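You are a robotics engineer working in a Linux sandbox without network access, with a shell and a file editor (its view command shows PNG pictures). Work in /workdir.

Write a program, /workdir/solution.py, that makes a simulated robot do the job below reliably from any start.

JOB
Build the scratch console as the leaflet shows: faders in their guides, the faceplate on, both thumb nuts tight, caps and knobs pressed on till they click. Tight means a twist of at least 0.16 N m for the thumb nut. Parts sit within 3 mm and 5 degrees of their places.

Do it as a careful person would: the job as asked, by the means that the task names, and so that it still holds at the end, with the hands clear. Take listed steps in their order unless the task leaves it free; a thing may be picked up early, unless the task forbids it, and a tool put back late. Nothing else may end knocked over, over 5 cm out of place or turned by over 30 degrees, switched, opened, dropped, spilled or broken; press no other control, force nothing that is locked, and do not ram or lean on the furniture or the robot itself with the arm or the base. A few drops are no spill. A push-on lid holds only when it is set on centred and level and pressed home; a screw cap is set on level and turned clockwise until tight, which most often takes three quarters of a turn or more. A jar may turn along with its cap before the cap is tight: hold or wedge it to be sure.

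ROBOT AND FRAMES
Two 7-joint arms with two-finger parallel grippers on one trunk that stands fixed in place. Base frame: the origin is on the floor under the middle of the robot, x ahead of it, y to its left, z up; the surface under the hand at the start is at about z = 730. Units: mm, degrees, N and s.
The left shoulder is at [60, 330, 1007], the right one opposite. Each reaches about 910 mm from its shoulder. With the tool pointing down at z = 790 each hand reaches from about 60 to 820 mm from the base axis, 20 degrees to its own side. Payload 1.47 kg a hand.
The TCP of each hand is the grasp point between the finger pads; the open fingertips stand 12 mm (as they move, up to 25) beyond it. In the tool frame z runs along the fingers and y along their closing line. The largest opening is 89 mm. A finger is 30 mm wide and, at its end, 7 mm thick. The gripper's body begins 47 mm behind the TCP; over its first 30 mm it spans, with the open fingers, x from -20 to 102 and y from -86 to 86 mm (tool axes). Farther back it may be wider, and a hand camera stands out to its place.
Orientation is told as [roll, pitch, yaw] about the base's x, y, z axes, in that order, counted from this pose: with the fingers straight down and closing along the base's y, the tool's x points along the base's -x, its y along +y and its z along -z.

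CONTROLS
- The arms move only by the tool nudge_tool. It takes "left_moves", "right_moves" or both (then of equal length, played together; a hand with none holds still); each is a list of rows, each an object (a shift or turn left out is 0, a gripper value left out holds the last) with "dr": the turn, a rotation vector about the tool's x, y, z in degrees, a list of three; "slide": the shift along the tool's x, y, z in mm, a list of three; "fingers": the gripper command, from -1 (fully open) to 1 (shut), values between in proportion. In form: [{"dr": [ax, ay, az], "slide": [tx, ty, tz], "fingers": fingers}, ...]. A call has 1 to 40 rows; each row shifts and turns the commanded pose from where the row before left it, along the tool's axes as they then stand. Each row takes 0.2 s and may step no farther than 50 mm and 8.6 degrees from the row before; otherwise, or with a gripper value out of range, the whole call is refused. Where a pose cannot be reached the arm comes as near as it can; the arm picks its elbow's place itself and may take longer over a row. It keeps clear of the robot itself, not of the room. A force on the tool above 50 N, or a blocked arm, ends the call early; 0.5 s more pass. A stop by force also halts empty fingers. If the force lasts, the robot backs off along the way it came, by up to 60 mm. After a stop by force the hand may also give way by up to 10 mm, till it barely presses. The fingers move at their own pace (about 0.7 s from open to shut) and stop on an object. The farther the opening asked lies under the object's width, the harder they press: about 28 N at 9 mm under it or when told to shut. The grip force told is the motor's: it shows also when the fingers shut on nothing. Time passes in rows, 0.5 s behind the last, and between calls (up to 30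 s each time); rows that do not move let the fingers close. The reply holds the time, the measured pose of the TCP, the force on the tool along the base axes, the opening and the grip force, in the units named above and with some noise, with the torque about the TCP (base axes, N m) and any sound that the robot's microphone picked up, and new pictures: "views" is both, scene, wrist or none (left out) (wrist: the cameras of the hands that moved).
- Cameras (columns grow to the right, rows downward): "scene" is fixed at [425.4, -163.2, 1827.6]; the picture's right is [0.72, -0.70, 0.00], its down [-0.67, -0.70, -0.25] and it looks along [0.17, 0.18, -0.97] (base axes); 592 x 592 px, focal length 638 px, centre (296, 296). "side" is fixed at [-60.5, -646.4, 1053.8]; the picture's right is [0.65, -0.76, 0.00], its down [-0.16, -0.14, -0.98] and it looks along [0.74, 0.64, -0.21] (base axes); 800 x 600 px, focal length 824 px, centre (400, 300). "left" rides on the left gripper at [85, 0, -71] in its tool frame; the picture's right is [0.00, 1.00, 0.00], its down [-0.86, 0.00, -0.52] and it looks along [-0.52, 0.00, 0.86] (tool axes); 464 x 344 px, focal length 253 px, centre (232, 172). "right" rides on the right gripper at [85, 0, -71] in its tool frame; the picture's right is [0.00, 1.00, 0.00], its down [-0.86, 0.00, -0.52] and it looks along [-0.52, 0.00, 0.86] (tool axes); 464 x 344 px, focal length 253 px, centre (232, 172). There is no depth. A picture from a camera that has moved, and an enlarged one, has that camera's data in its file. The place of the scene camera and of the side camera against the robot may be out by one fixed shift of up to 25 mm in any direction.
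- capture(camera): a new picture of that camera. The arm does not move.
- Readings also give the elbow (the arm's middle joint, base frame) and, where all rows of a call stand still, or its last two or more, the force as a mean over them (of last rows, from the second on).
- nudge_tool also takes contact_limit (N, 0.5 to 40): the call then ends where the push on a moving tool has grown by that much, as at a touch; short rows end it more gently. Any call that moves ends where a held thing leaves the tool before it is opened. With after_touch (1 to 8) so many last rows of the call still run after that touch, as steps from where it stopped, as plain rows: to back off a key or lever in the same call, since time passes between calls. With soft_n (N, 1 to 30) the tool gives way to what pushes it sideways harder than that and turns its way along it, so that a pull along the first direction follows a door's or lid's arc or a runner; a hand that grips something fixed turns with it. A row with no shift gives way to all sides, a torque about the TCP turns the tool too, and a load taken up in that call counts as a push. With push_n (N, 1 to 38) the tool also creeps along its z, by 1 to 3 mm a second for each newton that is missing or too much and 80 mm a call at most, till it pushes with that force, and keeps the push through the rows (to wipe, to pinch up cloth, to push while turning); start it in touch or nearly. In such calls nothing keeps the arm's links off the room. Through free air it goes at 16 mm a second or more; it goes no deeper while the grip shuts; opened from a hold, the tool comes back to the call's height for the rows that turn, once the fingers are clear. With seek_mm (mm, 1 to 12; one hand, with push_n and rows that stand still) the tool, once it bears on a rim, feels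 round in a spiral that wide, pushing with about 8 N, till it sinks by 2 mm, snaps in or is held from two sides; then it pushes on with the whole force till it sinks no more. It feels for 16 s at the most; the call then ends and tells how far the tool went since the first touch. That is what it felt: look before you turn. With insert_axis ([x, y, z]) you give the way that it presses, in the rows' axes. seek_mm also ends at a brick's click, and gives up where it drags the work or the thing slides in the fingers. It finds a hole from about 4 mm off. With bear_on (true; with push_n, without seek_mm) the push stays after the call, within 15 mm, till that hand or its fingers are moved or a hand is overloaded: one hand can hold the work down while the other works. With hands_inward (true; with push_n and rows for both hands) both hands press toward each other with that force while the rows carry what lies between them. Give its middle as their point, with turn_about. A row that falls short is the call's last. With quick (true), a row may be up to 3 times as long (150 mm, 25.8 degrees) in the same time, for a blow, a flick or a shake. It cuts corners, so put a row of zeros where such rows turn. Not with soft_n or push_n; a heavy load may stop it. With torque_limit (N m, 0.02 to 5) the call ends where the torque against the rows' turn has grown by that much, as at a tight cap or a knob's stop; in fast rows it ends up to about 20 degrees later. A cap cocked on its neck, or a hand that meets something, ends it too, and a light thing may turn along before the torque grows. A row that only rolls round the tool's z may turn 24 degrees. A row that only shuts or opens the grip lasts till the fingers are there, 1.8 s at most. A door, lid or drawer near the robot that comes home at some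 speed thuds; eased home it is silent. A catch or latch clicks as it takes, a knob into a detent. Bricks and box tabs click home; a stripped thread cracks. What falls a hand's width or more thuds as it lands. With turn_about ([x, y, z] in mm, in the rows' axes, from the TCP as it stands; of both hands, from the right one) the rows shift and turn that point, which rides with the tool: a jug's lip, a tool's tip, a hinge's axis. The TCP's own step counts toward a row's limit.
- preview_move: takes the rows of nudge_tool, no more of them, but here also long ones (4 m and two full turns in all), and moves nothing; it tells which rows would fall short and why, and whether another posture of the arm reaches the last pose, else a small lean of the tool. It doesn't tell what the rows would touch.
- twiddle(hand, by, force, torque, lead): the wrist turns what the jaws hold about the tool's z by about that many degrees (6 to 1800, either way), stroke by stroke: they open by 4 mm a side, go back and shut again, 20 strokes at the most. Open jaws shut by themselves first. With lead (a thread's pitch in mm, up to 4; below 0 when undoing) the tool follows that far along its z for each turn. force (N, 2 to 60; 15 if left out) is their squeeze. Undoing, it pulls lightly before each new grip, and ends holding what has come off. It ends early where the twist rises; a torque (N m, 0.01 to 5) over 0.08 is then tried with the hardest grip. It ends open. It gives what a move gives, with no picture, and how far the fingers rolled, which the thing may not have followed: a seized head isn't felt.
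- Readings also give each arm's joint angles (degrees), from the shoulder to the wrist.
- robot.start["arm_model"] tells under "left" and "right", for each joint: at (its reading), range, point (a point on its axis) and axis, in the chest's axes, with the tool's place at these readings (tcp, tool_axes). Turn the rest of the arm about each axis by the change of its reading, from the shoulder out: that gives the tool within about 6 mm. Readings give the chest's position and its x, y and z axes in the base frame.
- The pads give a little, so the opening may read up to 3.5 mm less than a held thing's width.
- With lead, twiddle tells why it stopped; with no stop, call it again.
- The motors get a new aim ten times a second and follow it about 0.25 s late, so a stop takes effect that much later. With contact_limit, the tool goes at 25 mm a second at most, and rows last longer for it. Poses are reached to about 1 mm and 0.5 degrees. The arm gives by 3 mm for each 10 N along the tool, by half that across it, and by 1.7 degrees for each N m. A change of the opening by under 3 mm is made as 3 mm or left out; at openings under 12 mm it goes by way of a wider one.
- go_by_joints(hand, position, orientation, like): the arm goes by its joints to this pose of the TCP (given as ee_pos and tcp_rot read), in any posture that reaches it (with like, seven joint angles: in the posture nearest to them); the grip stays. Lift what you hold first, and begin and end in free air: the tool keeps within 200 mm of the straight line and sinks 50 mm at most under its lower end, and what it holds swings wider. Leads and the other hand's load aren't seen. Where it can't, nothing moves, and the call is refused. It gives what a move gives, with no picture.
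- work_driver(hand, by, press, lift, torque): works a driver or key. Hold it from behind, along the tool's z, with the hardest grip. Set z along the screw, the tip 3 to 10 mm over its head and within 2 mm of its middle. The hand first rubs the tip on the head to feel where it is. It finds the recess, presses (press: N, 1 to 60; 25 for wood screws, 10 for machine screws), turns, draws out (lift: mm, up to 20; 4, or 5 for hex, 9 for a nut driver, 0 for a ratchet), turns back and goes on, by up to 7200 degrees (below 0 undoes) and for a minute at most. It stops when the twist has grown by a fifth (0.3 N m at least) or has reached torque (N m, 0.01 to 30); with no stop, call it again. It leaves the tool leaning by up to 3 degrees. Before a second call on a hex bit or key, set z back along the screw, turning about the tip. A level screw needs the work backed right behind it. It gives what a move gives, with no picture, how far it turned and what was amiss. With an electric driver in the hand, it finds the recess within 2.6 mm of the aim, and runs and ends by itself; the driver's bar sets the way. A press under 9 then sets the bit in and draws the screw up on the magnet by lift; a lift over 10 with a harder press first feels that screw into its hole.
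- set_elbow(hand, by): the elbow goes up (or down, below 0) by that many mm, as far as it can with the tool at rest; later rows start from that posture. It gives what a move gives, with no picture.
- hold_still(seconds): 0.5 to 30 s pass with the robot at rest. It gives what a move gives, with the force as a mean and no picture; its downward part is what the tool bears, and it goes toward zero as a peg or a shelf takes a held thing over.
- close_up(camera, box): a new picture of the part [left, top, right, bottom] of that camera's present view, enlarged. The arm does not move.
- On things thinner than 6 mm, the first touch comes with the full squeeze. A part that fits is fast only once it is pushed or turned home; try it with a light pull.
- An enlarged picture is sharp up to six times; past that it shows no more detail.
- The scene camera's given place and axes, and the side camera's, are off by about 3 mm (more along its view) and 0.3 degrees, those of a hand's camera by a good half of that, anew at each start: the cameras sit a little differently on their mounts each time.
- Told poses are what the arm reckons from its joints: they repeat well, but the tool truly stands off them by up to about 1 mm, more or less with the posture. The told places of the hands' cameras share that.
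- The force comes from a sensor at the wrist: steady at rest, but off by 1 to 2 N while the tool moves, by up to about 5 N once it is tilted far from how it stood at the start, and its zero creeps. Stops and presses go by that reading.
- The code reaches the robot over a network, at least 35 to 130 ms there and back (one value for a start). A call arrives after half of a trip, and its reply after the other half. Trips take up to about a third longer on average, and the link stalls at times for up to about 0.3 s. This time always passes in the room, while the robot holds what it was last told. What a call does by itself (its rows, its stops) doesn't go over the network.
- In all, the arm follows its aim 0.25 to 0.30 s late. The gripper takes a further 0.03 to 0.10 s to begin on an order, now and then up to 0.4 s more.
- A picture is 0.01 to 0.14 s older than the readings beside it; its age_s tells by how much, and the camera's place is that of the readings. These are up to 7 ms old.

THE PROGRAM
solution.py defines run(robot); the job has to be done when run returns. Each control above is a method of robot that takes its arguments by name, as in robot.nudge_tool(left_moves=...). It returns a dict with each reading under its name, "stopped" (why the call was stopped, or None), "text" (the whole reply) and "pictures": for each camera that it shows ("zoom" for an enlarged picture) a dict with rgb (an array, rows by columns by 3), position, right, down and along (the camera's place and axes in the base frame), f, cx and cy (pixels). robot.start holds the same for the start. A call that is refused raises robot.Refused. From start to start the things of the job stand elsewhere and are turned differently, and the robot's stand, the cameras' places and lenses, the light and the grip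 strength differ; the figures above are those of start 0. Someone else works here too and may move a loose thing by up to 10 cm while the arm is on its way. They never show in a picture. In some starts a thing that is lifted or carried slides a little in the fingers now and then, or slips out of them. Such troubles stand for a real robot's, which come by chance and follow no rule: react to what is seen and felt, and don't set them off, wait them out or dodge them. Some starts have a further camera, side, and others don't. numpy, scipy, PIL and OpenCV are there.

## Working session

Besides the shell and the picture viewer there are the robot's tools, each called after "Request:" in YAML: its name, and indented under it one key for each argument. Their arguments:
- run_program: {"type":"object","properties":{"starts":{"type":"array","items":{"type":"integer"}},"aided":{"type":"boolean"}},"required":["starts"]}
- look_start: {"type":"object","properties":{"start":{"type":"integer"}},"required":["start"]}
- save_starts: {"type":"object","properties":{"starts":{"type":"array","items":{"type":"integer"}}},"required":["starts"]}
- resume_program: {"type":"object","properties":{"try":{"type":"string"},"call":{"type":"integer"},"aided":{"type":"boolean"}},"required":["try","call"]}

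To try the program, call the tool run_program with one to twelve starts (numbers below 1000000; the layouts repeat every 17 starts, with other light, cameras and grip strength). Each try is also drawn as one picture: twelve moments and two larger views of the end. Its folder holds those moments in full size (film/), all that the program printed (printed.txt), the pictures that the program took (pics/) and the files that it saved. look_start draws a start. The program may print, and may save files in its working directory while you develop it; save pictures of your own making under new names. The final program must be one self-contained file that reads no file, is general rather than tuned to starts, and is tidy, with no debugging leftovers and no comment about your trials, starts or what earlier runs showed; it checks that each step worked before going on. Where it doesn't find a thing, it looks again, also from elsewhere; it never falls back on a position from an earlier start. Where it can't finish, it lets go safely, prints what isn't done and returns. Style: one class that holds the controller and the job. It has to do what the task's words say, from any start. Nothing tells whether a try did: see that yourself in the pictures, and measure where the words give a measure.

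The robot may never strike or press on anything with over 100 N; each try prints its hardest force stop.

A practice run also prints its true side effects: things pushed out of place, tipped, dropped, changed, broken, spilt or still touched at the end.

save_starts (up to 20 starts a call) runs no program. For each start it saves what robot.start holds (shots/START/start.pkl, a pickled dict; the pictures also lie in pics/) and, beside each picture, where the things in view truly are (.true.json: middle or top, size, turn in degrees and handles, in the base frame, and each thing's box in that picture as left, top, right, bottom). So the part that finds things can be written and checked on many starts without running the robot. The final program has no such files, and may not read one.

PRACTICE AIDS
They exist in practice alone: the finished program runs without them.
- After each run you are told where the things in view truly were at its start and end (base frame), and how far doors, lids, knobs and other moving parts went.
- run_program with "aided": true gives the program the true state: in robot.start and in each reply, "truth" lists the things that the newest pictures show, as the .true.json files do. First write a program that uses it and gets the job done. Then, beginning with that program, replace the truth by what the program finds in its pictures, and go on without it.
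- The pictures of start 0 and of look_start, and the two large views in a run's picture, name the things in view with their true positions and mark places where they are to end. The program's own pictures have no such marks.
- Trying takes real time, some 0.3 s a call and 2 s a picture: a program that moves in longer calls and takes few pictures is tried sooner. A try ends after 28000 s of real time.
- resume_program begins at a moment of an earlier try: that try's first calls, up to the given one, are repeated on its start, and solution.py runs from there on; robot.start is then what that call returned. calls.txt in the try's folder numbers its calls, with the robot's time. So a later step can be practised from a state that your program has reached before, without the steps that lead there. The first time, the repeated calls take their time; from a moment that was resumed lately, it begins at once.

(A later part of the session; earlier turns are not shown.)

```bash
cd /workdir; ls; ls runs | tail -5; wc -l src/*.py solution.py; cat dev/build.sh; cat dev/drops.py
```

```text
dev
log.txt
pics
runs
shots
solution.py
src
start0
tmp
021_start52
021_start53
021_start54
021_start56
021_start57
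   312 src/a_model.py
   402 src/b_vision.py
  1128 src/c_console.py
  1842 solution.py
  3684 total
#!/bin/bash
# dev/build.sh        -> final file;  dev/build.sh dev [extra.py] -> with the logging footer
cd /workdir
cat src/a_model.py src/b_vision.py src/c_*.py > solution.py
if [ "$1" = dev ]; then
  echo "
_LOUD = 'survey find_console calibrate fit fetch pick put_down move_aside inspect haul present enter_place press_with_fingertips tighten sitting resume recover reset_posture put_console_back study look_down make_room'.split()" >> solution.py
  cat dev/footer.py >> solution.py
  [ -n "$2" ] && cat "$2" >> solution.py
fi
python3 -c "import ast;ast.parse(open('solution.py').read())"

# ---- DEV ONLY: open the fingers in mid-move now and then, to practise recovery
_rng = np.random.default_rng(); _DROPS = {}; _nudge = Console.nudge
_PROB = 0.50
def _nudged(self, rows, **o):
    import sys
    names = [sys._getframe(k).f_code.co_name for k in range(1, 7)]
    key = len(self.done)
    if (self.held and self.gripping() and len(rows) > 6 and 'seek_mm' not in o and _DROPS.get(key, 0) < 2
            and 'travel' in names and _rng.random() < (_PROB * 1.5 if 'present' in names else _PROB / 3)):
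        _DROPS[key] = _DROPS.get(key, 0) + 1
        n = len(rows) - 2; k = max(int(n * _rng.random() ** 0.4), 2)
        rows = [dict(r) for r in rows[:k + 2]]
        rows[k - 1]['fingers'] = float(1 - 2 * (self.held.width + 10) / FULL_OPENING)
        _log('DROP', self.held.kind, k, n)
        _nudge(self, rows + [{}], **o)
        print('drop %s t%.0f at %s' % (self.held.kind, self.now['clock'], _s(inv(self.console) @ self.tool())))
        self.grip(0)
        raise RuntimeError('the held thing left the tool (dev)')
    return _nudge(self, rows, **o)
Console.nudge = _nudged
```

```bash
cd /workdir; cat src/a_model.py
```

```text
"""Builds the scratch console: faders, faceplate, thumb nuts, fader caps and knobs.

Units are mm, degrees and N. A pose is a 4 x 4 matrix. A thing's own frame has its origin in the
middle of its underside, z up, and y along the line on which the fingers usually close.
"""
import functools
import itertools
from types import SimpleNamespace

import cv2
import numpy as np
from numpy.lib.stride_tricks import sliding_window_view
from numpy.linalg import inv
from scipy.spatial.transform import Rotation

TABLE = 730.0
BOARD, GUIDE, RIM, DECK = 43.2, 54.3, 66.0, 68.0      # heights in the console
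LEVER_TOP = SHAFT_TOP = 86.0
STUD_TOP = 76.6
CAP_SEAT, KNOB_SEAT = 72.0, 71.0
FULL_OPENING = 88.8
WRIST = 247.0                   # from the TCP back to the wrist
REACH = 685.0                   # from the shoulder, with the fingers straight down
MARGIN, GRAZE = 3.0, 0.7        # the least room round the hand, and under it on the table
GUIDES = [('channel fader', -8, 55, 0), ('channel fader', -8, -55, 0), ('crossfader', -84, 0, 90)]
STUDS = [(105, -80), (-105, 80)]
SHAFTS = [('filter knob', 78, 48), ('master knob', 78, 0), ('filter knob', 78, -48)]


# ---------------------------------------------------------------------------------------- poses

def wrap(angle, period=360):
    return (angle + period / 2) % period - period / 2


def unit(angle):
    return np.array([np.cos(np.radians(angle)), np.sin(np.radians(angle)), 0.0])


def bearing(vector):
    return np.degrees(np.arctan2(vector[1], vector[0]))


def pose(x=0.0, y=0.0, z=0.0, yaw=0.0):
    T = np.eye(4)
    T[:3, 0], T[:3, 1], T[:3, 3] = unit(yaw), unit(yaw + 90), (x, y, z)
    return T


def turn(x=0.0, y=0.0, z=0.0):
    T = np.eye(4)
    T[:3, :3] = cv2.Rodrigues(np.radians([x, y, z], dtype=float))[0]
    return T


def turn_vector(T):
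    return Rotation.from_matrix(T[:3, :3]).as_rotvec(degrees=True)


def apply(T, points):
    return np.asarray(points, float) @ T[:3, :3].T + T[:3, 3]


def raised(T, by):
    return pose(z=by) @ T


def tool_pose(point, heading, lean=0.0):
    """The tool with its camera toward `heading`; the fingertips swing that way by `lean`."""
    return pose(*point, heading) @ np.diag([1.0, -1, -1, 1]) @ turn(y=lean)


def heading_of(tool):
    return bearing(tool[:3, 1]) + 90


def angle_between(A, B):
    return np.degrees(np.arccos(np.clip(((A[:3, :3] * B[:3, :3]).sum() - 1) / 2, -1, 1)))


def distance(A, B):
    return np.linalg.norm(A[:3, 3] - B[:3, 3])


def solve_arm(model, goal, joints):
    """The joint angles near `joints` that bring the tool to `goal` (chest frame), or None."""
    joints, free = np.array(joints, float), [0, 1, 3, 4, 5, 6]
    for _ in range(20):
        T, axes, points = np.eye(4), [], []
        for angle, axis, point in zip(joints - model['at'], model['axis'], model['point']):
            axes.append(T[:3, :3] @ axis)
            points.append(apply(T, point))
            link = turn(*np.multiply(axis, angle))
            link[:3, 3] = point - link[:3, :3] @ point
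            T = T @ link
        tcp, rest = apply(T, model['tcp']), goal[:3, :3] @ model['tool_axes'] @ T[:3, :3].T
        error = np.r_[goal[:3, 3] - tcp, 200 * cv2.Rodrigues(rest)[0].ravel()]
        if np.linalg.norm(error) < 2:
            return joints
        slopes = np.c_[np.cross(axes, tcp - np.array(points)), 200 * np.array(axes)][free]
        change = np.degrees(np.linalg.solve(slopes @ slopes.T + 25 * np.eye(6), slopes @ error))
        joints[free] += change * min(1, 30 / abs(change).max())
    return None


# --------------------------------------------------------------------------------------- shapes

def piece(role, x, y, half_x, half_y, z0, z1, corner=0.0, bevel=0.0):
    """An upright prism with rounded corners.

    Roles: a 'solid' is seen and is in the way, a 'block' is only in the way, a 'hull' and a
    'hole' are only seen, 'top' and 'bottom' are flat marks that face up or down.
    """
    return SimpleNamespace(role=role, centre=np.array([x, y, (z0 + z1) / 2]), corner=corner,
                           half=np.array([half_x, half_y, (z1 - z0) / 2]), bevel=bevel)


def disc(role, x, y, radius, z0, z1, bevel=0.0):
    return piece(role, x, y, radius, radius, z0, z1, radius, bevel)


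def shifted(pieces, x, y, z, yaw=0):
    """The pieces moved within their frame; `yaw` is 0 or 90 and the pieces lie on their axis."""
    order = [1, 0, 2] if yaw else [0, 1, 2]
    return [SimpleNamespace(**{**vars(p), 'centre': p.centre[order] + (x, y, z),
                               'half': p.half[order]}) for p in pieces]


def fader_shape(length, width, slot):
    return [piece('solid', 0, 0, length - 0.3, width - 0.3, 0, 22),
            piece('top', 0, 0, slot, 1.7, 22, 22), piece('solid', 0, 0, 3, 1.25, 22, 42.8)]


def chassis_shape():
    pieces = [piece('hull', 0, 0, 125, 100, 0, RIM), piece('hole', 0, 0, 122, 97, BOARD, RIM),
              piece('block', 0, 0, 125, 100, 0, BOARD)]
    for side in (-1, 1):
        pieces += [piece('block', side * 123.5, 0, 1.5, 100, 0, RIM),
                   piece('block', 0, side * 98.5, 125, 1.5, 0, RIM)]
    for kind, x, y, yaw in GUIDES:
        length, width = SHAPES[kind][0].half[:2] + 3.6
        pieces += shifted([piece('solid', 0, 0, length, width, BOARD, GUIDE)], x, y, 0, yaw)
    for _, x, y in SHAFTS:
        pieces += [piece('solid', x, y, 6.7, 6.7, BOARD, 64),
                   disc('solid', x, y, 3, 64, SHAFT_TOP, 1)]
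    for x, y in STUDS:
        pieces += [disc('block', x, y, 6, BOARD, RIM), disc('solid', x, y, 3, RIM, STUD_TOP, 1)]
    return pieces


def plate_shape():
    pieces = [piece('solid', 0, 0, 125, 100, 0, 2), piece('solid', 0, 0, 34, 15, 2, 20, 1.5, 1.5)]
    for _, x, y, yaw in GUIDES:
        pieces += shifted([piece('hole', 0, 0, 29.3 if yaw else 26.4, 2.75, 0, 2)], x, y, 0, yaw)
    pieces += [disc('hole', x, y, 4.3, 0, 2) for _, x, y in SHAFTS]
    return pieces + [disc('hole', x, y, 3.5, 0, 2) for x, y in STUDS]


def fingertip(opening):
    """How far the fingertips stand beyond the TCP."""
    return np.sqrt(55 ** 2 - (opening / 2 - 9) ** 2) - 29.9


def gripper_shape(opening):
    gap, tip = opening / 2, fingertip(opening)
    pieces = [piece('block', 0, 0, 28, 53, -85, -45), piece('block', 0, 0, 38, 53, -155, -85),
              piece('block', 0, 0, 48, 48, -300, -155), piece('block', -43, 0, 13, 15, -118, -81),
              piece('block', 93, 0, 18, 13, -98, -65), piece('block', 57, 0, 20, 6, -125, -90)]
    knuckle = 58 + opening / 3
    for side in (-1, 1):
        for inner, outer, half_x, z0, z1 in ((gap, gap + 7, 15, tip - 10, tip),
                                             (gap, gap + 14, 15, tip - 42, tip - 10),
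                                             (gap - 8, gap + 30, 14, tip - 56, tip - 42),
                                             (gap - 8, knuckle, 12, tip - 95, tip - 56)):
            pieces.append(piece('block', 0, side * (inner + outer) / 2, half_x,
                                (outer - inner) / 2, z0, z1))
    return pieces


CAP = [piece('solid', 0, 0, 6.1, 11, 0, 19, 1.5, 1.5), piece('top', 0, 0, 0.8, 9.5, 19, 19),
       piece('bottom', 0, 0, 3.4, 1.55, 0, 0)]
KNOB = [disc('solid', 0, 0, 10.4, 0, 17.4), disc('solid', 0, 0, 9, 19.4, 20),
        disc('top', 0, 0, 6.6, 20, 20), disc('bottom', 0, 0, 3.2, 0, 0)]
NUT = [disc('solid', 0, 0, 12.3, 6.8, 16.7), disc('solid', 0, 0, 7.5, 0, 5),
       disc('block', 0, 0, 10.5, 16.7, 18), disc('top', 0, 0, 11, 18, 18),
       disc('bottom', 0, 0, 4.2, 0, 0), disc('bottom', 0, 0, 3.1, 0, 0)]
SHAPES = {'channel fader': fader_shape(39, 12, 26), 'crossfader': fader_shape(46, 14, 29),
          'channel cap': CAP, 'crossfader cap': CAP, 'filter knob': KNOB, 'master knob': KNOB,
          'thumb nut': NUT, 'faceplate': plate_shape()}
SHAPES['chassis'] = chassis_shape()


def solids(pieces):
    return [p for p in pieces if p.role in ('solid', 'block')]


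def outline(p, step):
    """Points round a piece's cross-section, and their outward normals."""
    points, normals = [], []
    core = p.half[:2] - p.corner
    for side in range(4):
        normal, along = unit(90 * side)[:2].round(), unit(90 * side + 90)[:2].round()
        reach, span = abs(normal) @ core, abs(along) @ core
        count = int(np.ceil(2 * span / step))
        for t in (np.arange(count) + 0.5) / max(count, 1) * 2 - 1:
            points.append(normal * (reach + p.corner) + along * span * t)
            normals.append(normal)
        count = int(np.ceil(p.corner * np.pi / 2 / step))
        for angle in (np.arange(count) + 0.5) / max(count, 1) * 90:
            normals.append(unit(90 * side + angle)[:2])
            points.append(normal * reach + along * span + normals[-1] * p.corner)
    return np.array(points) + p.centre[:2], np.array(normals)


def skin(pieces, step=5.0):
    """Points that cover the surface of the solid pieces."""
    clouds = []
    for p in solids(pieces):
        axes = [np.linspace(-1, 1, min(int(np.ceil(2 * h / step)), 12) + 1) for h in p.half]
        grid = np.stack(np.meshgrid(*axes), -1).reshape(-1, 3)
        grid = grid[abs(grid).max(1) > 0.999] * p.half
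        core = np.clip(grid[:, :2], p.corner - p.half[:2], p.half[:2] - p.corner)
        out = grid[:, :2] - core
        grid[:, :2] = core + out * np.minimum(1, p.corner / (np.hypot(*out.T) + 1e-9))[:, None]
        clouds.append(grid + p.centre)
    return np.concatenate(clouds)


@functools.cache
def gripper_skin(opening):
    return skin(gripper_shape(opening))


def clearance(points, things, limit=30.0):
    """The least distance, up to `limit`, from points to things, each given as (pose, pieces)."""
    least = limit
    for T, pieces in things:
        local = ((points - T[:3, 3]) @ T[:3, :3]).T.copy()
        low, high = local.min(1), local.max(1)
        for p in solids(pieces):
            if np.any(p.centre + p.half < low - least) or np.any(p.centre - p.half > high + least):
                continue
            x, y, z = abs(local - p.centre[:, None]) - (p.half - (p.corner, p.corner, 0))[:, None]
            near = np.maximum(np.maximum(x, y) - p.corner, z) < least
            x, y, z = x[near], y[near], z[near]
            flat = np.hypot(x.clip(0), y.clip(0)) + np.maximum(x, y).clip(None, 0) - p.corner
            gap = np.hypot(flat.clip(0), z.clip(0)) + np.maximum(flat, z).clip(None, 0)
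            least = gap.min(initial=least)
    return least


def is_round(kind):
    return kind.endswith(('knob', 'nut'))


def levelling(kind, T, centre):
    """The least turn about `centre` that brings a part at pose T level, as it would rest."""
    if is_round(kind):
        T = T @ pose(yaw=bearing(T[2]))
    up = T[:3, np.argmax(abs(T[2, :3]))]
    axis = np.cross(up * np.sign(up[2]), (0, 0, 1))
    sine = np.linalg.norm(axis) + 1e-12
    return pose(*centre) @ turn(*axis / sine * np.degrees(np.arcsin(sine))) @ pose(*-centre)


def resting_poses(kind):
    """The ways a part can rest on a level surface, with the turn after which each looks alike."""
    if kind in ('faceplate', 'chassis'):
        ways = [(turn(), 360)]
    elif kind.endswith('fader'):
        ways = [(turn(), 180), (turn(x=90), 360)]
    elif is_round(kind):
        ways = [(turn(), 0), (turn(x=180), 0), (turn(y=90), 360)]
        ways += [(turn(y=53), 360)] if kind == 'thumb nut' else []
    else:
        ways = [(turn(), 180), (turn(x=180), 180), (turn(y=90), 360), (turn(x=90), 360)]
    return [(set_on_level(kind, R), period) for R, period in ways]


def leaning_poses(kind):
    """Typical ways in which a part lies when it has fallen against something."""
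    if kind == 'faceplate':
        return [(turn(*22 * unit(side)[:2]), 360) for side in range(0, 360, 90)]
    ways = [turn(x=45), turn(y=150)] if kind.endswith('fader') else [turn(y=45), turn(y=135)]
    return [(set_on_level(kind, R), 360) for R in ways]


def set_on_level(kind, R):
    """A part turned by R, moved so that it rests on z = 0 with its middle over the origin."""
    points = apply(R, SKINS[kind])
    return pose(*-apply(R, SHAPES[kind][0].centre)[:2], -points[:, 2].min()) @ R


def make_step(kind, x, y, yaw, seat, entry):
    """A part's place in the console; it meets its guide, stud or shaft at the height `entry`."""
    return SimpleNamespace(kind=kind, place=pose(x, y, seat, yaw), travel=entry - seat,
                           pieces=shifted(SHAPES[kind], x, y, seat, yaw))


SKINS = {kind: skin(pieces, 3.0) for kind, pieces in SHAPES.items()}
RESTS = {kind: resting_poses(kind) for kind in SHAPES}
HANDLES = {kind: SHAPES[kind][:1] for kind in SHAPES}
HANDLES.update({kind: solids(SHAPES[kind]) for kind in ('channel fader', 'crossfader')},
               faceplate=SHAPES['faceplate'][1:2])
HANDLES['thumb nut'].append(disc('solid', 0, 0, 7.5, 0, 18))
CAP_FOR = {'channel fader': 'channel cap', 'crossfader': 'crossfader cap'}
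STEPS = ([make_step(*guide, BOARD, GUIDE) for guide in GUIDES]
         + [make_step('faceplate', 0, 0, 0, RIM, SHAFT_TOP)]
         + [make_step('thumb nut', x, y, 0, DECK, STUD_TOP) for x, y in STUDS]
         + [make_step(CAP_FOR[kind], *place, CAP_SEAT, LEVER_TOP) for kind, *place in GUIDES]
         + [make_step(*shaft, 0, KNOB_SEAT, SHAFT_TOP) for shaft in SHAFTS])
SMALL_KINDS = [kind for kind in SHAPES if kind not in ('faceplate', 'chassis')]
```

```bash
cd /workdir; cat src/b_vision.py
```

```text
# --------------------------------------------------------------------------------------- vision

def make_view(rgb, T, f, cx, cy, screens=()):
    """A picture from a camera at pose T; `screens` are things that may hide what is sought."""
    rgb = np.asarray(rgb, np.float32)
    view = SimpleNamespace(rgb=rgb, soft=cv2.GaussianBlur(np.sqrt(rgb + 10), (0, 0), 0.9), T=T,
                           f=f, centre=np.array([cx, cy]), screens=list(screens))
    view.screened = silhouette(view, screens, 1.0)
    return view


def project(view, points):
    local = (np.asarray(points, float) - view.T[:3, 3]) @ view.T[:3, :3]
    return view.centre + view.f * local[..., :2] / np.maximum(local[..., 2:], 1.0)


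def rays(view, pixels):
    flat = (np.asarray(pixels, float) - view.centre) / view.f
    return np.concatenate([flat, np.ones_like(flat[..., :1])], -1) @ view.T[:3, :3].T


def on_level(view, pixels, z):
    ray = rays(view, pixels)
    return view.T[:3, 3] + ray * (z - view.T[2, 3]) / np.minimum(ray[..., 2:], -1e-3)


def in_picture(view, pixels, margin=3):
    size = np.array(view.rgb.shape[1::-1])
    return np.all((pixels > margin) & (pixels < size - margin), -1)


def sample(image, pixels):
    pixels = (pixels - 0.5).astype(np.float32)
    return cv2.remap(image, pixels[..., 0], pixels[..., 1], cv2.INTER_LINEAR,
                     borderMode=cv2.BORDER_REPLICATE)


def hidden(points, eye, things, swell=0.0):
    """Which points have one of the things between them and the eye."""
    out = np.zeros(len(points), bool)
    for T, pieces in things:
        start = (points - T[:3, 3]) @ T[:3, :3]
        way = (eye - points) @ T[:3, :3] + 1e-9
        for p in solids(pieces):
            half = p.half - 0.25 - 0.45 * p.bevel + swell
            a, b = (p.centre - half - start) / way, (p.centre + half - start) / way
            near, far = np.maximum(np.minimum(a, b).max(1), 0), np.maximum(a, b).min(1)
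            hit = (near < far) & (near < 0.8)
            if p.corner == p.half[0]:
                off, flat = (start - p.centre)[:, :2], way[:, :2]
                closest = np.clip(-(off * flat).sum(1) / (flat ** 2).sum(1), near, far)
                hit &= np.hypot(*(off + closest[:, None] * flat).T) < half[0]
            out |= hit
    return out


def piece_edges(p, eye, step):
    """Points and directions of the edges that a piece shows to an eye in its frame."""
    flat, normal = outline(p, step)
    z0, z1 = p.centre[2] - p.half[2], p.centre[2] + p.half[2]
    ahead = ((eye[:2] - flat) * normal).sum(1)
    facing = ahead > 0
    along = np.c_[-normal[:, 1], normal[:, 0], 0 * ahead]
    if p.role in ('top', 'bottom', 'hole'):
        shown = np.full(len(flat), eye[2] < z0 if p.role == 'bottom' else eye[2] > z1)
        return np.c_[flat, np.where(facing, z1, z0)][shown], along[shown]
    points, directions = [], []
    for z, up in ((z1, 1), (z0, -1)):
        above = (eye[2] - z) * up
        shown = facing != (above > 0)
        slant = np.hypot(ahead, above)
        inward, down = p.bevel * (1 - abs(above) / slant), p.bevel * (1 - abs(ahead) / slant)
        points.append(np.c_[flat - normal * inward[:, None], z - up * down][shown])
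        directions.append(along[shown])
    count = int((z1 - z0 - 2 * p.bevel) / step)
    heights = z0 + p.bevel + (np.arange(count) + 0.5) * (z1 - z0 - 2 * p.bevel) / max(count, 1)
    for signs in itertools.product((-1, 1), repeat=2):
        core = p.centre[:2] + signs * (p.half[:2] - p.corner)
        sight = (eye[:2] - core) * signs
        if sight[0] * sight[1] < 0:
            spot = core + p.corner * abs(sight[::-1]) * signs / np.hypot(*sight)
            points.append(np.c_[np.tile(spot, (count, 1)), heights])
            directions.append(np.tile([0.0, 0, 1], (count, 1)))
    return np.concatenate(points), np.concatenate(directions)


def edges(pieces, T, view, step):
    """The edges of a thing at pose T that a view should show, in the base frame."""
    eye = view.T[:3, 3]
    found = [piece_edges(p, (eye - T[:3, 3]) @ T[:3, :3], step) for p in pieces
             if p.role != 'block']
    points = apply(T, np.concatenate([f[0] for f in found]))
    directions = np.concatenate([f[1] for f in found]) @ T[:3, :3].T
    shown = ~hidden(points, eye, [(T, pieces)]) & ~hidden(points, eye, view.screens, 1.0)
    return points[shown], directions[shown]


def match(view, points, directions, span):
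    """Seeks each edge point in the picture, up to `span` mm to either side.

    Gives the points in view, how far each lies from the edge that was found, the direction in
    which that is measured, and how plain that edge is (0 to 1).
    """
    pixels = project(view, points)
    tangent = project(view, points + 0.1 * directions) - pixels
    scale = np.maximum((points - view.T[:3, 3]) @ view.T[:3, 2], 1.0) / view.f
    length = np.hypot(*tangent.T)
    keep = in_picture(view, pixels) & (length * scale > 0.03)
    if not keep.any():
        return np.zeros((0, 3)), np.zeros(0), np.zeros((0, 3)), np.zeros(0)
    points, pixels, scale = points[keep], pixels[keep], scale[keep]
    tangent = tangent[keep] / length[keep, None]
    normal = tangent[:, ::-1] * (1, -1)
    reach = max(1.5, span / np.median(scale))
    steps = np.arange(-np.ceil(reach) - 1, np.ceil(reach) + 1.01, 0.5)
    line = pixels[:, None] + steps[:, None] * normal[:, None]
    profile = sum(sample(view.soft, line + k * tangent[:, None]) for k in (-1.5, 0, 1.5)) / 3
    slope = np.linalg.norm(profile[:, 2:] - profile[:, :-2], axis=2)
    peaks = slope[:, 1:-1] * (slope[:, 1:-1] >= slope[:, 2:]) * (slope[:, 1:-1] > slope[:, :-2])
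    best = (np.sqrt(peaks) * np.exp(-(steps[2:-2] / reach) ** 2)).argmax(1)
    rows = np.arange(len(best))
    a, b, c = (slope[rows, best + k] for k in range(3))
    offset = steps[best + 2] + np.clip(0.25 * (a - c) / np.minimum(a - 2 * b + c, -1e-6), -0.5, 0.5)
    found = pixels + offset[:, None] * normal
    across = np.cross(rays(view, found), rays(view, found + tangent))
    across /= np.linalg.norm(across, axis=1, keepdims=True)
    plain = np.clip(peaks[rows, best] / 0.25 - 0.5, 0, 1)
    return points, ((points - view.T[:3, 3]) * across).sum(1), across, plain


def grain(view, T):
    """The size of one pixel at a pose."""
    return distance(T, view.T) / view.f


def refine(views, pieces, T, freedom, spans, axes=np.eye(3), mount=None):
    """Fits a thing's pose to the edges in the views.

    `freedom` holds the likely size of its three shifts and three turns, along `axes`. With
    `mount`, the same for the camera's seat on the hand, that is fitted too and the views follow.
    Gives the pose and the change of the seat.
    """
    sigma = np.r_[freedom, np.zeros(6) if mount is None else mount] + 1e-6
    total, seat = np.zeros(12), np.eye(4)
    for span in spans:
        rows, gaps, weights = [], [], []
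        middle = apply(T, pieces[0].centre)
        for view in views:
            size = grain(view, T)
            points, gap, across, plain = match(view, *edges(pieces, T, view, 4 * size), span)
            eye, camera = view.T[:3, 3], view.T[:3, :3]
            rows.append(np.c_[across @ axes, np.radians(np.cross(points - middle, across)) @ axes,
                              -across @ camera,
                              -np.radians(np.cross(points - eye, across)) @ camera])
            gaps.append(gap)
            weights.append(plain)
        rows, gaps, weights = (np.concatenate(a) for a in (rows, gaps, weights))
        change = np.zeros(12)
        for width in (span, span / 2, span / 3, span / 4, span / 4):
            w = weights / (width ** 2 + (gaps + rows @ change) ** 2) / 10
            change = -np.linalg.solve(rows.T * w @ rows + np.diag(sigma ** -2),
                                      rows.T * w @ gaps + total / sigma ** 2)
        total += change
        T = pose(*middle + axes @ change[:3]) @ turn(*axes @ change[3:6]) @ pose(*-middle) @ T
        if mount is not None:
            move = pose(*change[6:9]) @ turn(*change[9:])
            seat = seat @ move
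            for view in views:
                view.T = view.T @ move
    return T, seat


def support(views, pieces, T):
    """The share of a thing's edges that the views bear out, and the length of its edges in view."""
    good = length = 0.0
    for view in views:
        size = grain(view, T)
        slack = max(0.55, 0.8 * size)
        _, gap, _, plain = match(view, *edges(pieces, T, view, 3 * size), 2 * slack)
        good += 3 * size * (plain * np.exp(-(gap / slack) ** 4)).sum()
        length += 3 * size * len(gap)
    return good / max(length, 1e-6), length


def search(view, pieces, rest, period, centre, radius):
    """The likeliest poses of a thing that rests as `rest` within `radius` of `centre`."""
    size = np.linalg.norm(pieces[0].half[:2]) + pieces[0].half[2]
    cell = max(size / 30, 1.2 * grain(view, pose(*centre)))
    reach, rim = int(radius / cell), int((1.4 * size + 25) / cell)
    middle = centre + apply(rest, pieces[0].centre) + (0, 0, abs(rest[2, :3]) @ pieces[0].half)
    top = middle[2]
    ticks = np.arange(-reach - rim, reach + rim + 1) * cell
    grid = middle + np.stack(np.meshgrid(ticks, ticks, [0.0], indexing='ij'), -1)[:, :, 0]
    pixels = project(view, grid)
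    blur = 0.5 * cell / grain(view, pose(*middle))
    flat = sample(cv2.GaussianBlur(view.soft, (0, 0), blur), pixels)
    gx, gy = np.gradient(flat, axis=(0, 1))
    shown = in_picture(view, pixels, 0) & (sample(view.screened.astype(np.float32), pixels) == 0)
    answers = []
    for angle in np.radians(np.arange(12) * 15):
        across = np.linalg.norm(gx * np.cos(angle) + gy * np.sin(angle), axis=2)
        along = np.linalg.norm(gy * np.cos(angle) - gx * np.sin(angle), axis=2)
        answer = np.maximum(across - 2 * along, 0)
        answer = cv2.dilate((answer / (answer + 0.3)).astype(np.float32), np.ones((2, 2)))
        answers.append(np.where(shown, answer - 0.35, np.float32(0)))
    windows = sliding_window_view(np.array(answers), (2 * reach + 1,) * 2, axis=(1, 2))
    bare = SimpleNamespace(T=view.T, screens=[])
    found = []
    for yaw in np.arange(0, max(period, 1), min(15, np.degrees(2.5 * cell / size))):
        points, directions = edges(pieces, pose(*centre, yaw) @ rest, bare, 2.5 * cell)
        spots = on_level(view, project(view, points), top)
        ahead = on_level(view, project(view, points + 0.1 * directions), top) - spots
        slots = np.round(np.degrees(np.arctan2(ahead[:, 1], ahead[:, 0])) / 15 + 6).astype(int) % 12
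        i, j = np.clip(np.round((spots - middle)[:, :2] / cell).astype(int) + rim, 0, 2 * rim).T
        votes = windows[slots, i, j].sum(0)
        best = np.unravel_index(votes.argmax(), votes.shape)
        shift = (np.array(best) - reach - 0.5) * cell
        found.append((votes[best] * cell, pose(*centre + np.r_[shift, 0], yaw) @ rest))
    return sorted(found, key=lambda f: -f[0]), cell


def fit_pose(views, pieces, T, freedom, spans, axes=np.eye(3)):
    """A fitted pose with the share of its edges that is borne out, and its merit as a find."""
    T, _ = refine(views, pieces, T, freedom, spans, axes)
    share, length = support(views, pieces, T)
    return SimpleNamespace(T=T, share=share, merit=(share - 0.5) * length)


def fit_level(view, pieces, T, span, period=360):
    """Fits a thing that rests on a level surface."""
    spans = np.geomspace(span, max(0.5, 0.6 * grain(view, T)), 5)
    rise = pieces[0].half.max() / 50
    return fit_pose([view], pieces, T, (30, 30, rise, 0, 0, 20 if period else 0), spans)


def fit_tilted(views, pieces, guesses):
    """Free fits of a thing that may lean on others: from guesses, then tipped, then rolled."""
    size = np.linalg.norm(pieces[0].half)
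    tip = min(35, 2400 / size)

    def fit(T, change=(0, 0, 0)):
        centre = apply(T, pieces[0].centre)
        return fit_pose(views, pieces, pose(*centre) @ turn(*change) @ pose(*-centre) @ T,
                        (10, 10, 10, 15, 15, 15), np.geomspace(2 + size / 6, 0.7, 10))

    fits = sorted(map(fit, guesses), key=lambda found: -found.merit)
    fits += [fit(found.T, tip * unit(side)) for found in fits[:4] for side in range(0, 360, 60)]
    fits.sort(key=lambda found: -found.merit)
    return fits + [fit(found.T, roll * found.T[:3, 0]) for found in fits[:4]
                   for roll in range(45, 360, 45)]


def locate(view, pieces, rests, centre, radius):
    """Fits of a thing that rests within `radius` of `centre` on a level surface, best first."""
    fits = []
    for rest, period in rests:
        guesses, cell = search(view, pieces, rest, period, centre, radius)
        tried = []
        for _, T in guesses[:12]:
            if len(tried) < 2 and all(angle_between(T, other) > 40 for other in tried):
                tried.append(T)
                fits.append(fit_level(view, pieces, T, 3 * cell, period))
    return sorted(fits, key=lambda fit: -fit.merit)


def polygon_mask(view, points):
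    mask = np.zeros(view.rgb.shape[:2], np.uint8)
    pixels = np.clip(project(view, points) - 0.5, -20000, 20000).round().astype(np.int32)
    return cv2.fillConvexPoly(mask, cv2.convexHull(pixels), 1) > 0


def silhouette(view, things, swell=0.0):
    """The pixels that the things cover."""
    mask = np.zeros(view.rgb.shape[:2], bool)
    for T, pieces in things:
        for p in solids(pieces):
            core, rim = p.half[:2] - p.corner, p.corner + swell
            ring = np.array([np.sign(u) * core + rim * u for u in
                             (unit(angle)[:2] for angle in np.arange(15, 360, 30))])
            points = apply(T, np.concatenate([np.c_[ring, np.full(12, side * (p.half[2] + swell))]
                                              for side in (-1, 1)]) + p.centre)
            if ((points - view.T[:3, 3]) @ view.T[:3, 2]).min() > 5:
                mask |= polygon_mask(view, points)
    return mask


def tones(view):
    """The redness, yellowness and brightness of each pixel, on a log scale."""
    red, green, blue = np.log(cv2.GaussianBlur(view.rgb, (0, 0), 0.8) + 8).transpose(2, 0, 1)
    return np.dstack([red - green, green - blue, green])


def wood_tone(view):
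    tone = tones(view)
    return np.median(tone[np.all(tone > (0.0, 0.15, np.log(50)), -1)], axis=0)


def bare_table(view, wood):
    """Which pixels show the table: those that are smooth and have the tone of its `wood`."""
    red, yellow, bright = (tones(view) - wood).transpose(2, 0, 1)
    kernel = np.ones((3, 3), np.uint8)
    fine = cv2.GaussianBlur(np.log(view.rgb[..., 1] + 8), (0, 0), 0.5)
    rough = cv2.morphologyEx(fine, cv2.MORPH_GRADIENT, kernel) > 0.3
    return opened((abs(red) < 0.06) & (abs(yellow) < 0.14) & (bright > -1.0) & ~rough, 3)


def is_board(tone):
    """Which pixels show the green circuit board, by their tone counted from that of the wood."""
    return (tone[..., 0] < -0.4) & (tone[..., 1] > -0.3)


def has_colours_of(kind, view, wood, T):
    """Whether the view shows the colours of a kind of part where one at pose T would be."""
    tone = tones(view) - wood
    shape = silhouette(view, [(T, SHAPES[kind])]) & ~view.screened
    rim = silhouette(view, [(T, SHAPES[kind])], 8.0) & ~shape & ~view.screened
    inner = tone[shape]
    if (len(inner) < 20 or bare_table(view, wood)[shape].mean() > 0.6
            or is_board(inner).mean() > 0.35):
        return False
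    red, yellow = inner[:, 0] + 0.11, inner[:, 1] + 0.37
    hue = np.degrees(np.arctan2(yellow, red))[(np.hypot(red, yellow) > 0.6) | (red > 0.35)]
    counts = np.r_[np.histogram(hue, (-25, 25, 62, 100))[0], (yellow < -0.25).sum()]
    if counts.max() > 0.12 * len(inner):
        return kind == ('crossfader cap', 'master knob', 'thumb nut', 'crossfader')[counts.argmax()]
    around = np.median(tone[rim, 2]) if rim.any() else 0.0
    dark, light = np.percentile(inner[:, 2], (15, 70)) - around
    return {'filter knob': dark < -0.5, 'channel cap': light > -0.75, 'crossfader': T[2, 2] > 0.8,
            'channel fader': True, 'faceplate': True}.get(kind, False)


def recognise(view, wood, kinds, centre, radius, wanted=()):
    """The part of one of these kinds that best explains the edges and colours near a point.

    The `wanted` kinds get the benefit of the doubt.
    """
    fits = [SimpleNamespace(kind=kind, **vars(fit)) for kind in kinds
            for fit in locate(view, SHAPES[kind], RESTS[kind], centre, radius) if fit.share > 0.62]
    fits.sort(key=lambda fit: -fit.merit * (1.25 if fit.kind in wanted else 1))
    return next((fit for fit in fits if has_colours_of(fit.kind, view, wood, fit.T)), None)


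def patches(view, mask):
    """The patches of a mask as they lie on the table: middle, area, radius, and whether whole."""
    mask = opened(mask, 3).astype(np.uint8)
    screened = cv2.dilate(view.screened.astype(np.uint8), np.ones((5, 5), np.uint8))
    for contour in cv2.findContours(mask, cv2.RETR_EXTERNAL, cv2.CHAIN_APPROX_NONE)[0]:
        columns, rows = contour[:, 0].T
        pixels = contour[:, 0] + 0.5
        points = on_level(view, pixels, TABLE + 12)[:, :2].astype(np.float32)
        centre, radius = cv2.minEnclosingCircle(points)
        yield SimpleNamespace(
            centre=np.r_[centre, TABLE], area=cv2.contourArea(points), radius=radius,
            whole=in_picture(view, pixels).all() and not screened[rows, columns].any())


def opened(mask, size):
    kernel = np.ones((size, size), np.uint8)
    return cv2.morphologyEx(mask.astype(np.uint8), cv2.MORPH_OPEN, kernel) > 0


def largest(mask):
    """The largest connected region of a mask."""
    count, labels, stats, _ = cv2.connectedComponentsWithStats(mask.astype(np.uint8))
    return labels == 1 + stats[1:, cv2.CC_STAT_AREA].argmax() if count > 1 else mask


def map_room(views, things, behind):
    """The table's outline and the fixed things round it, from views in which wood is marked.

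    What covers the table beyond x = `behind`, and is none of the `things`, is the leaflet.
    """
    grid = np.stack(np.meshgrid(np.arange(100, 1200, 4), np.arange(-900, 900, 4), [TABLE],
                                indexing='ij'), -1)[:, :, 0]
    seen, wood = np.zeros((2,) + grid.shape[:2], bool)
    for view in views:
        pixels = project(view, grid)
        covered = view.screened | silhouette(view, things, 8.0)
        shown = in_picture(view, pixels) & (sample(covered.astype(np.float32), pixels) == 0)
        seen |= shown
        wood |= shown & (sample(view.wood.astype(np.float32), pixels) > 0.5)
    hull = cv2.convexHull(np.argwhere(opened(wood, 9))[:, ::-1].astype(np.int32))
    table = grid[hull[:, 0, 1], hull[:, 0, 0], :2].astype(np.float32)
    low, high = table.min(0), table.max(0)
    room = [(pose(z=TABLE), [piece('block', 0, 0, 3000, 3000, -100, GRAZE - MARGIN),
                             piece('block', 0, low[1] - 250, 3000, 100, 0, 1000),
                             piece('block', high[0] + 200, 0, 100, 3000, 0, 1000)])]
    inside = cv2.fillConvexPoly(np.zeros(wood.shape, np.uint8), hull, 1) > 0
    covered = largest(opened(inside & seen & ~wood & (grid[..., 0] > behind), 7))
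    columns = np.flatnonzero(covered.any(0))
    if len(columns) > 25:
        front = grid[covered.argmax(0)[columns], columns]
        depths = {yaw: front @ unit(yaw) for yaw in range(-45, 46)}
        feet = {yaw: front[depth < np.percentile(depth, 5) + 6] for yaw, depth in depths.items()}
        yaw = max(feet, key=lambda yaw: len(feet[yaw]) - 0.01 * abs(yaw))
        foot = feet[yaw]
        half = np.ptp(foot @ unit(yaw + 90)) / 2
        room.append((pose(*(foot[0] + foot[-1]) / 2, yaw) @ turn(y=17),
                     [piece('block', 60, 0, 63, max(half, 420 - half) + 5, -10, 275)]))
    return table, room
```

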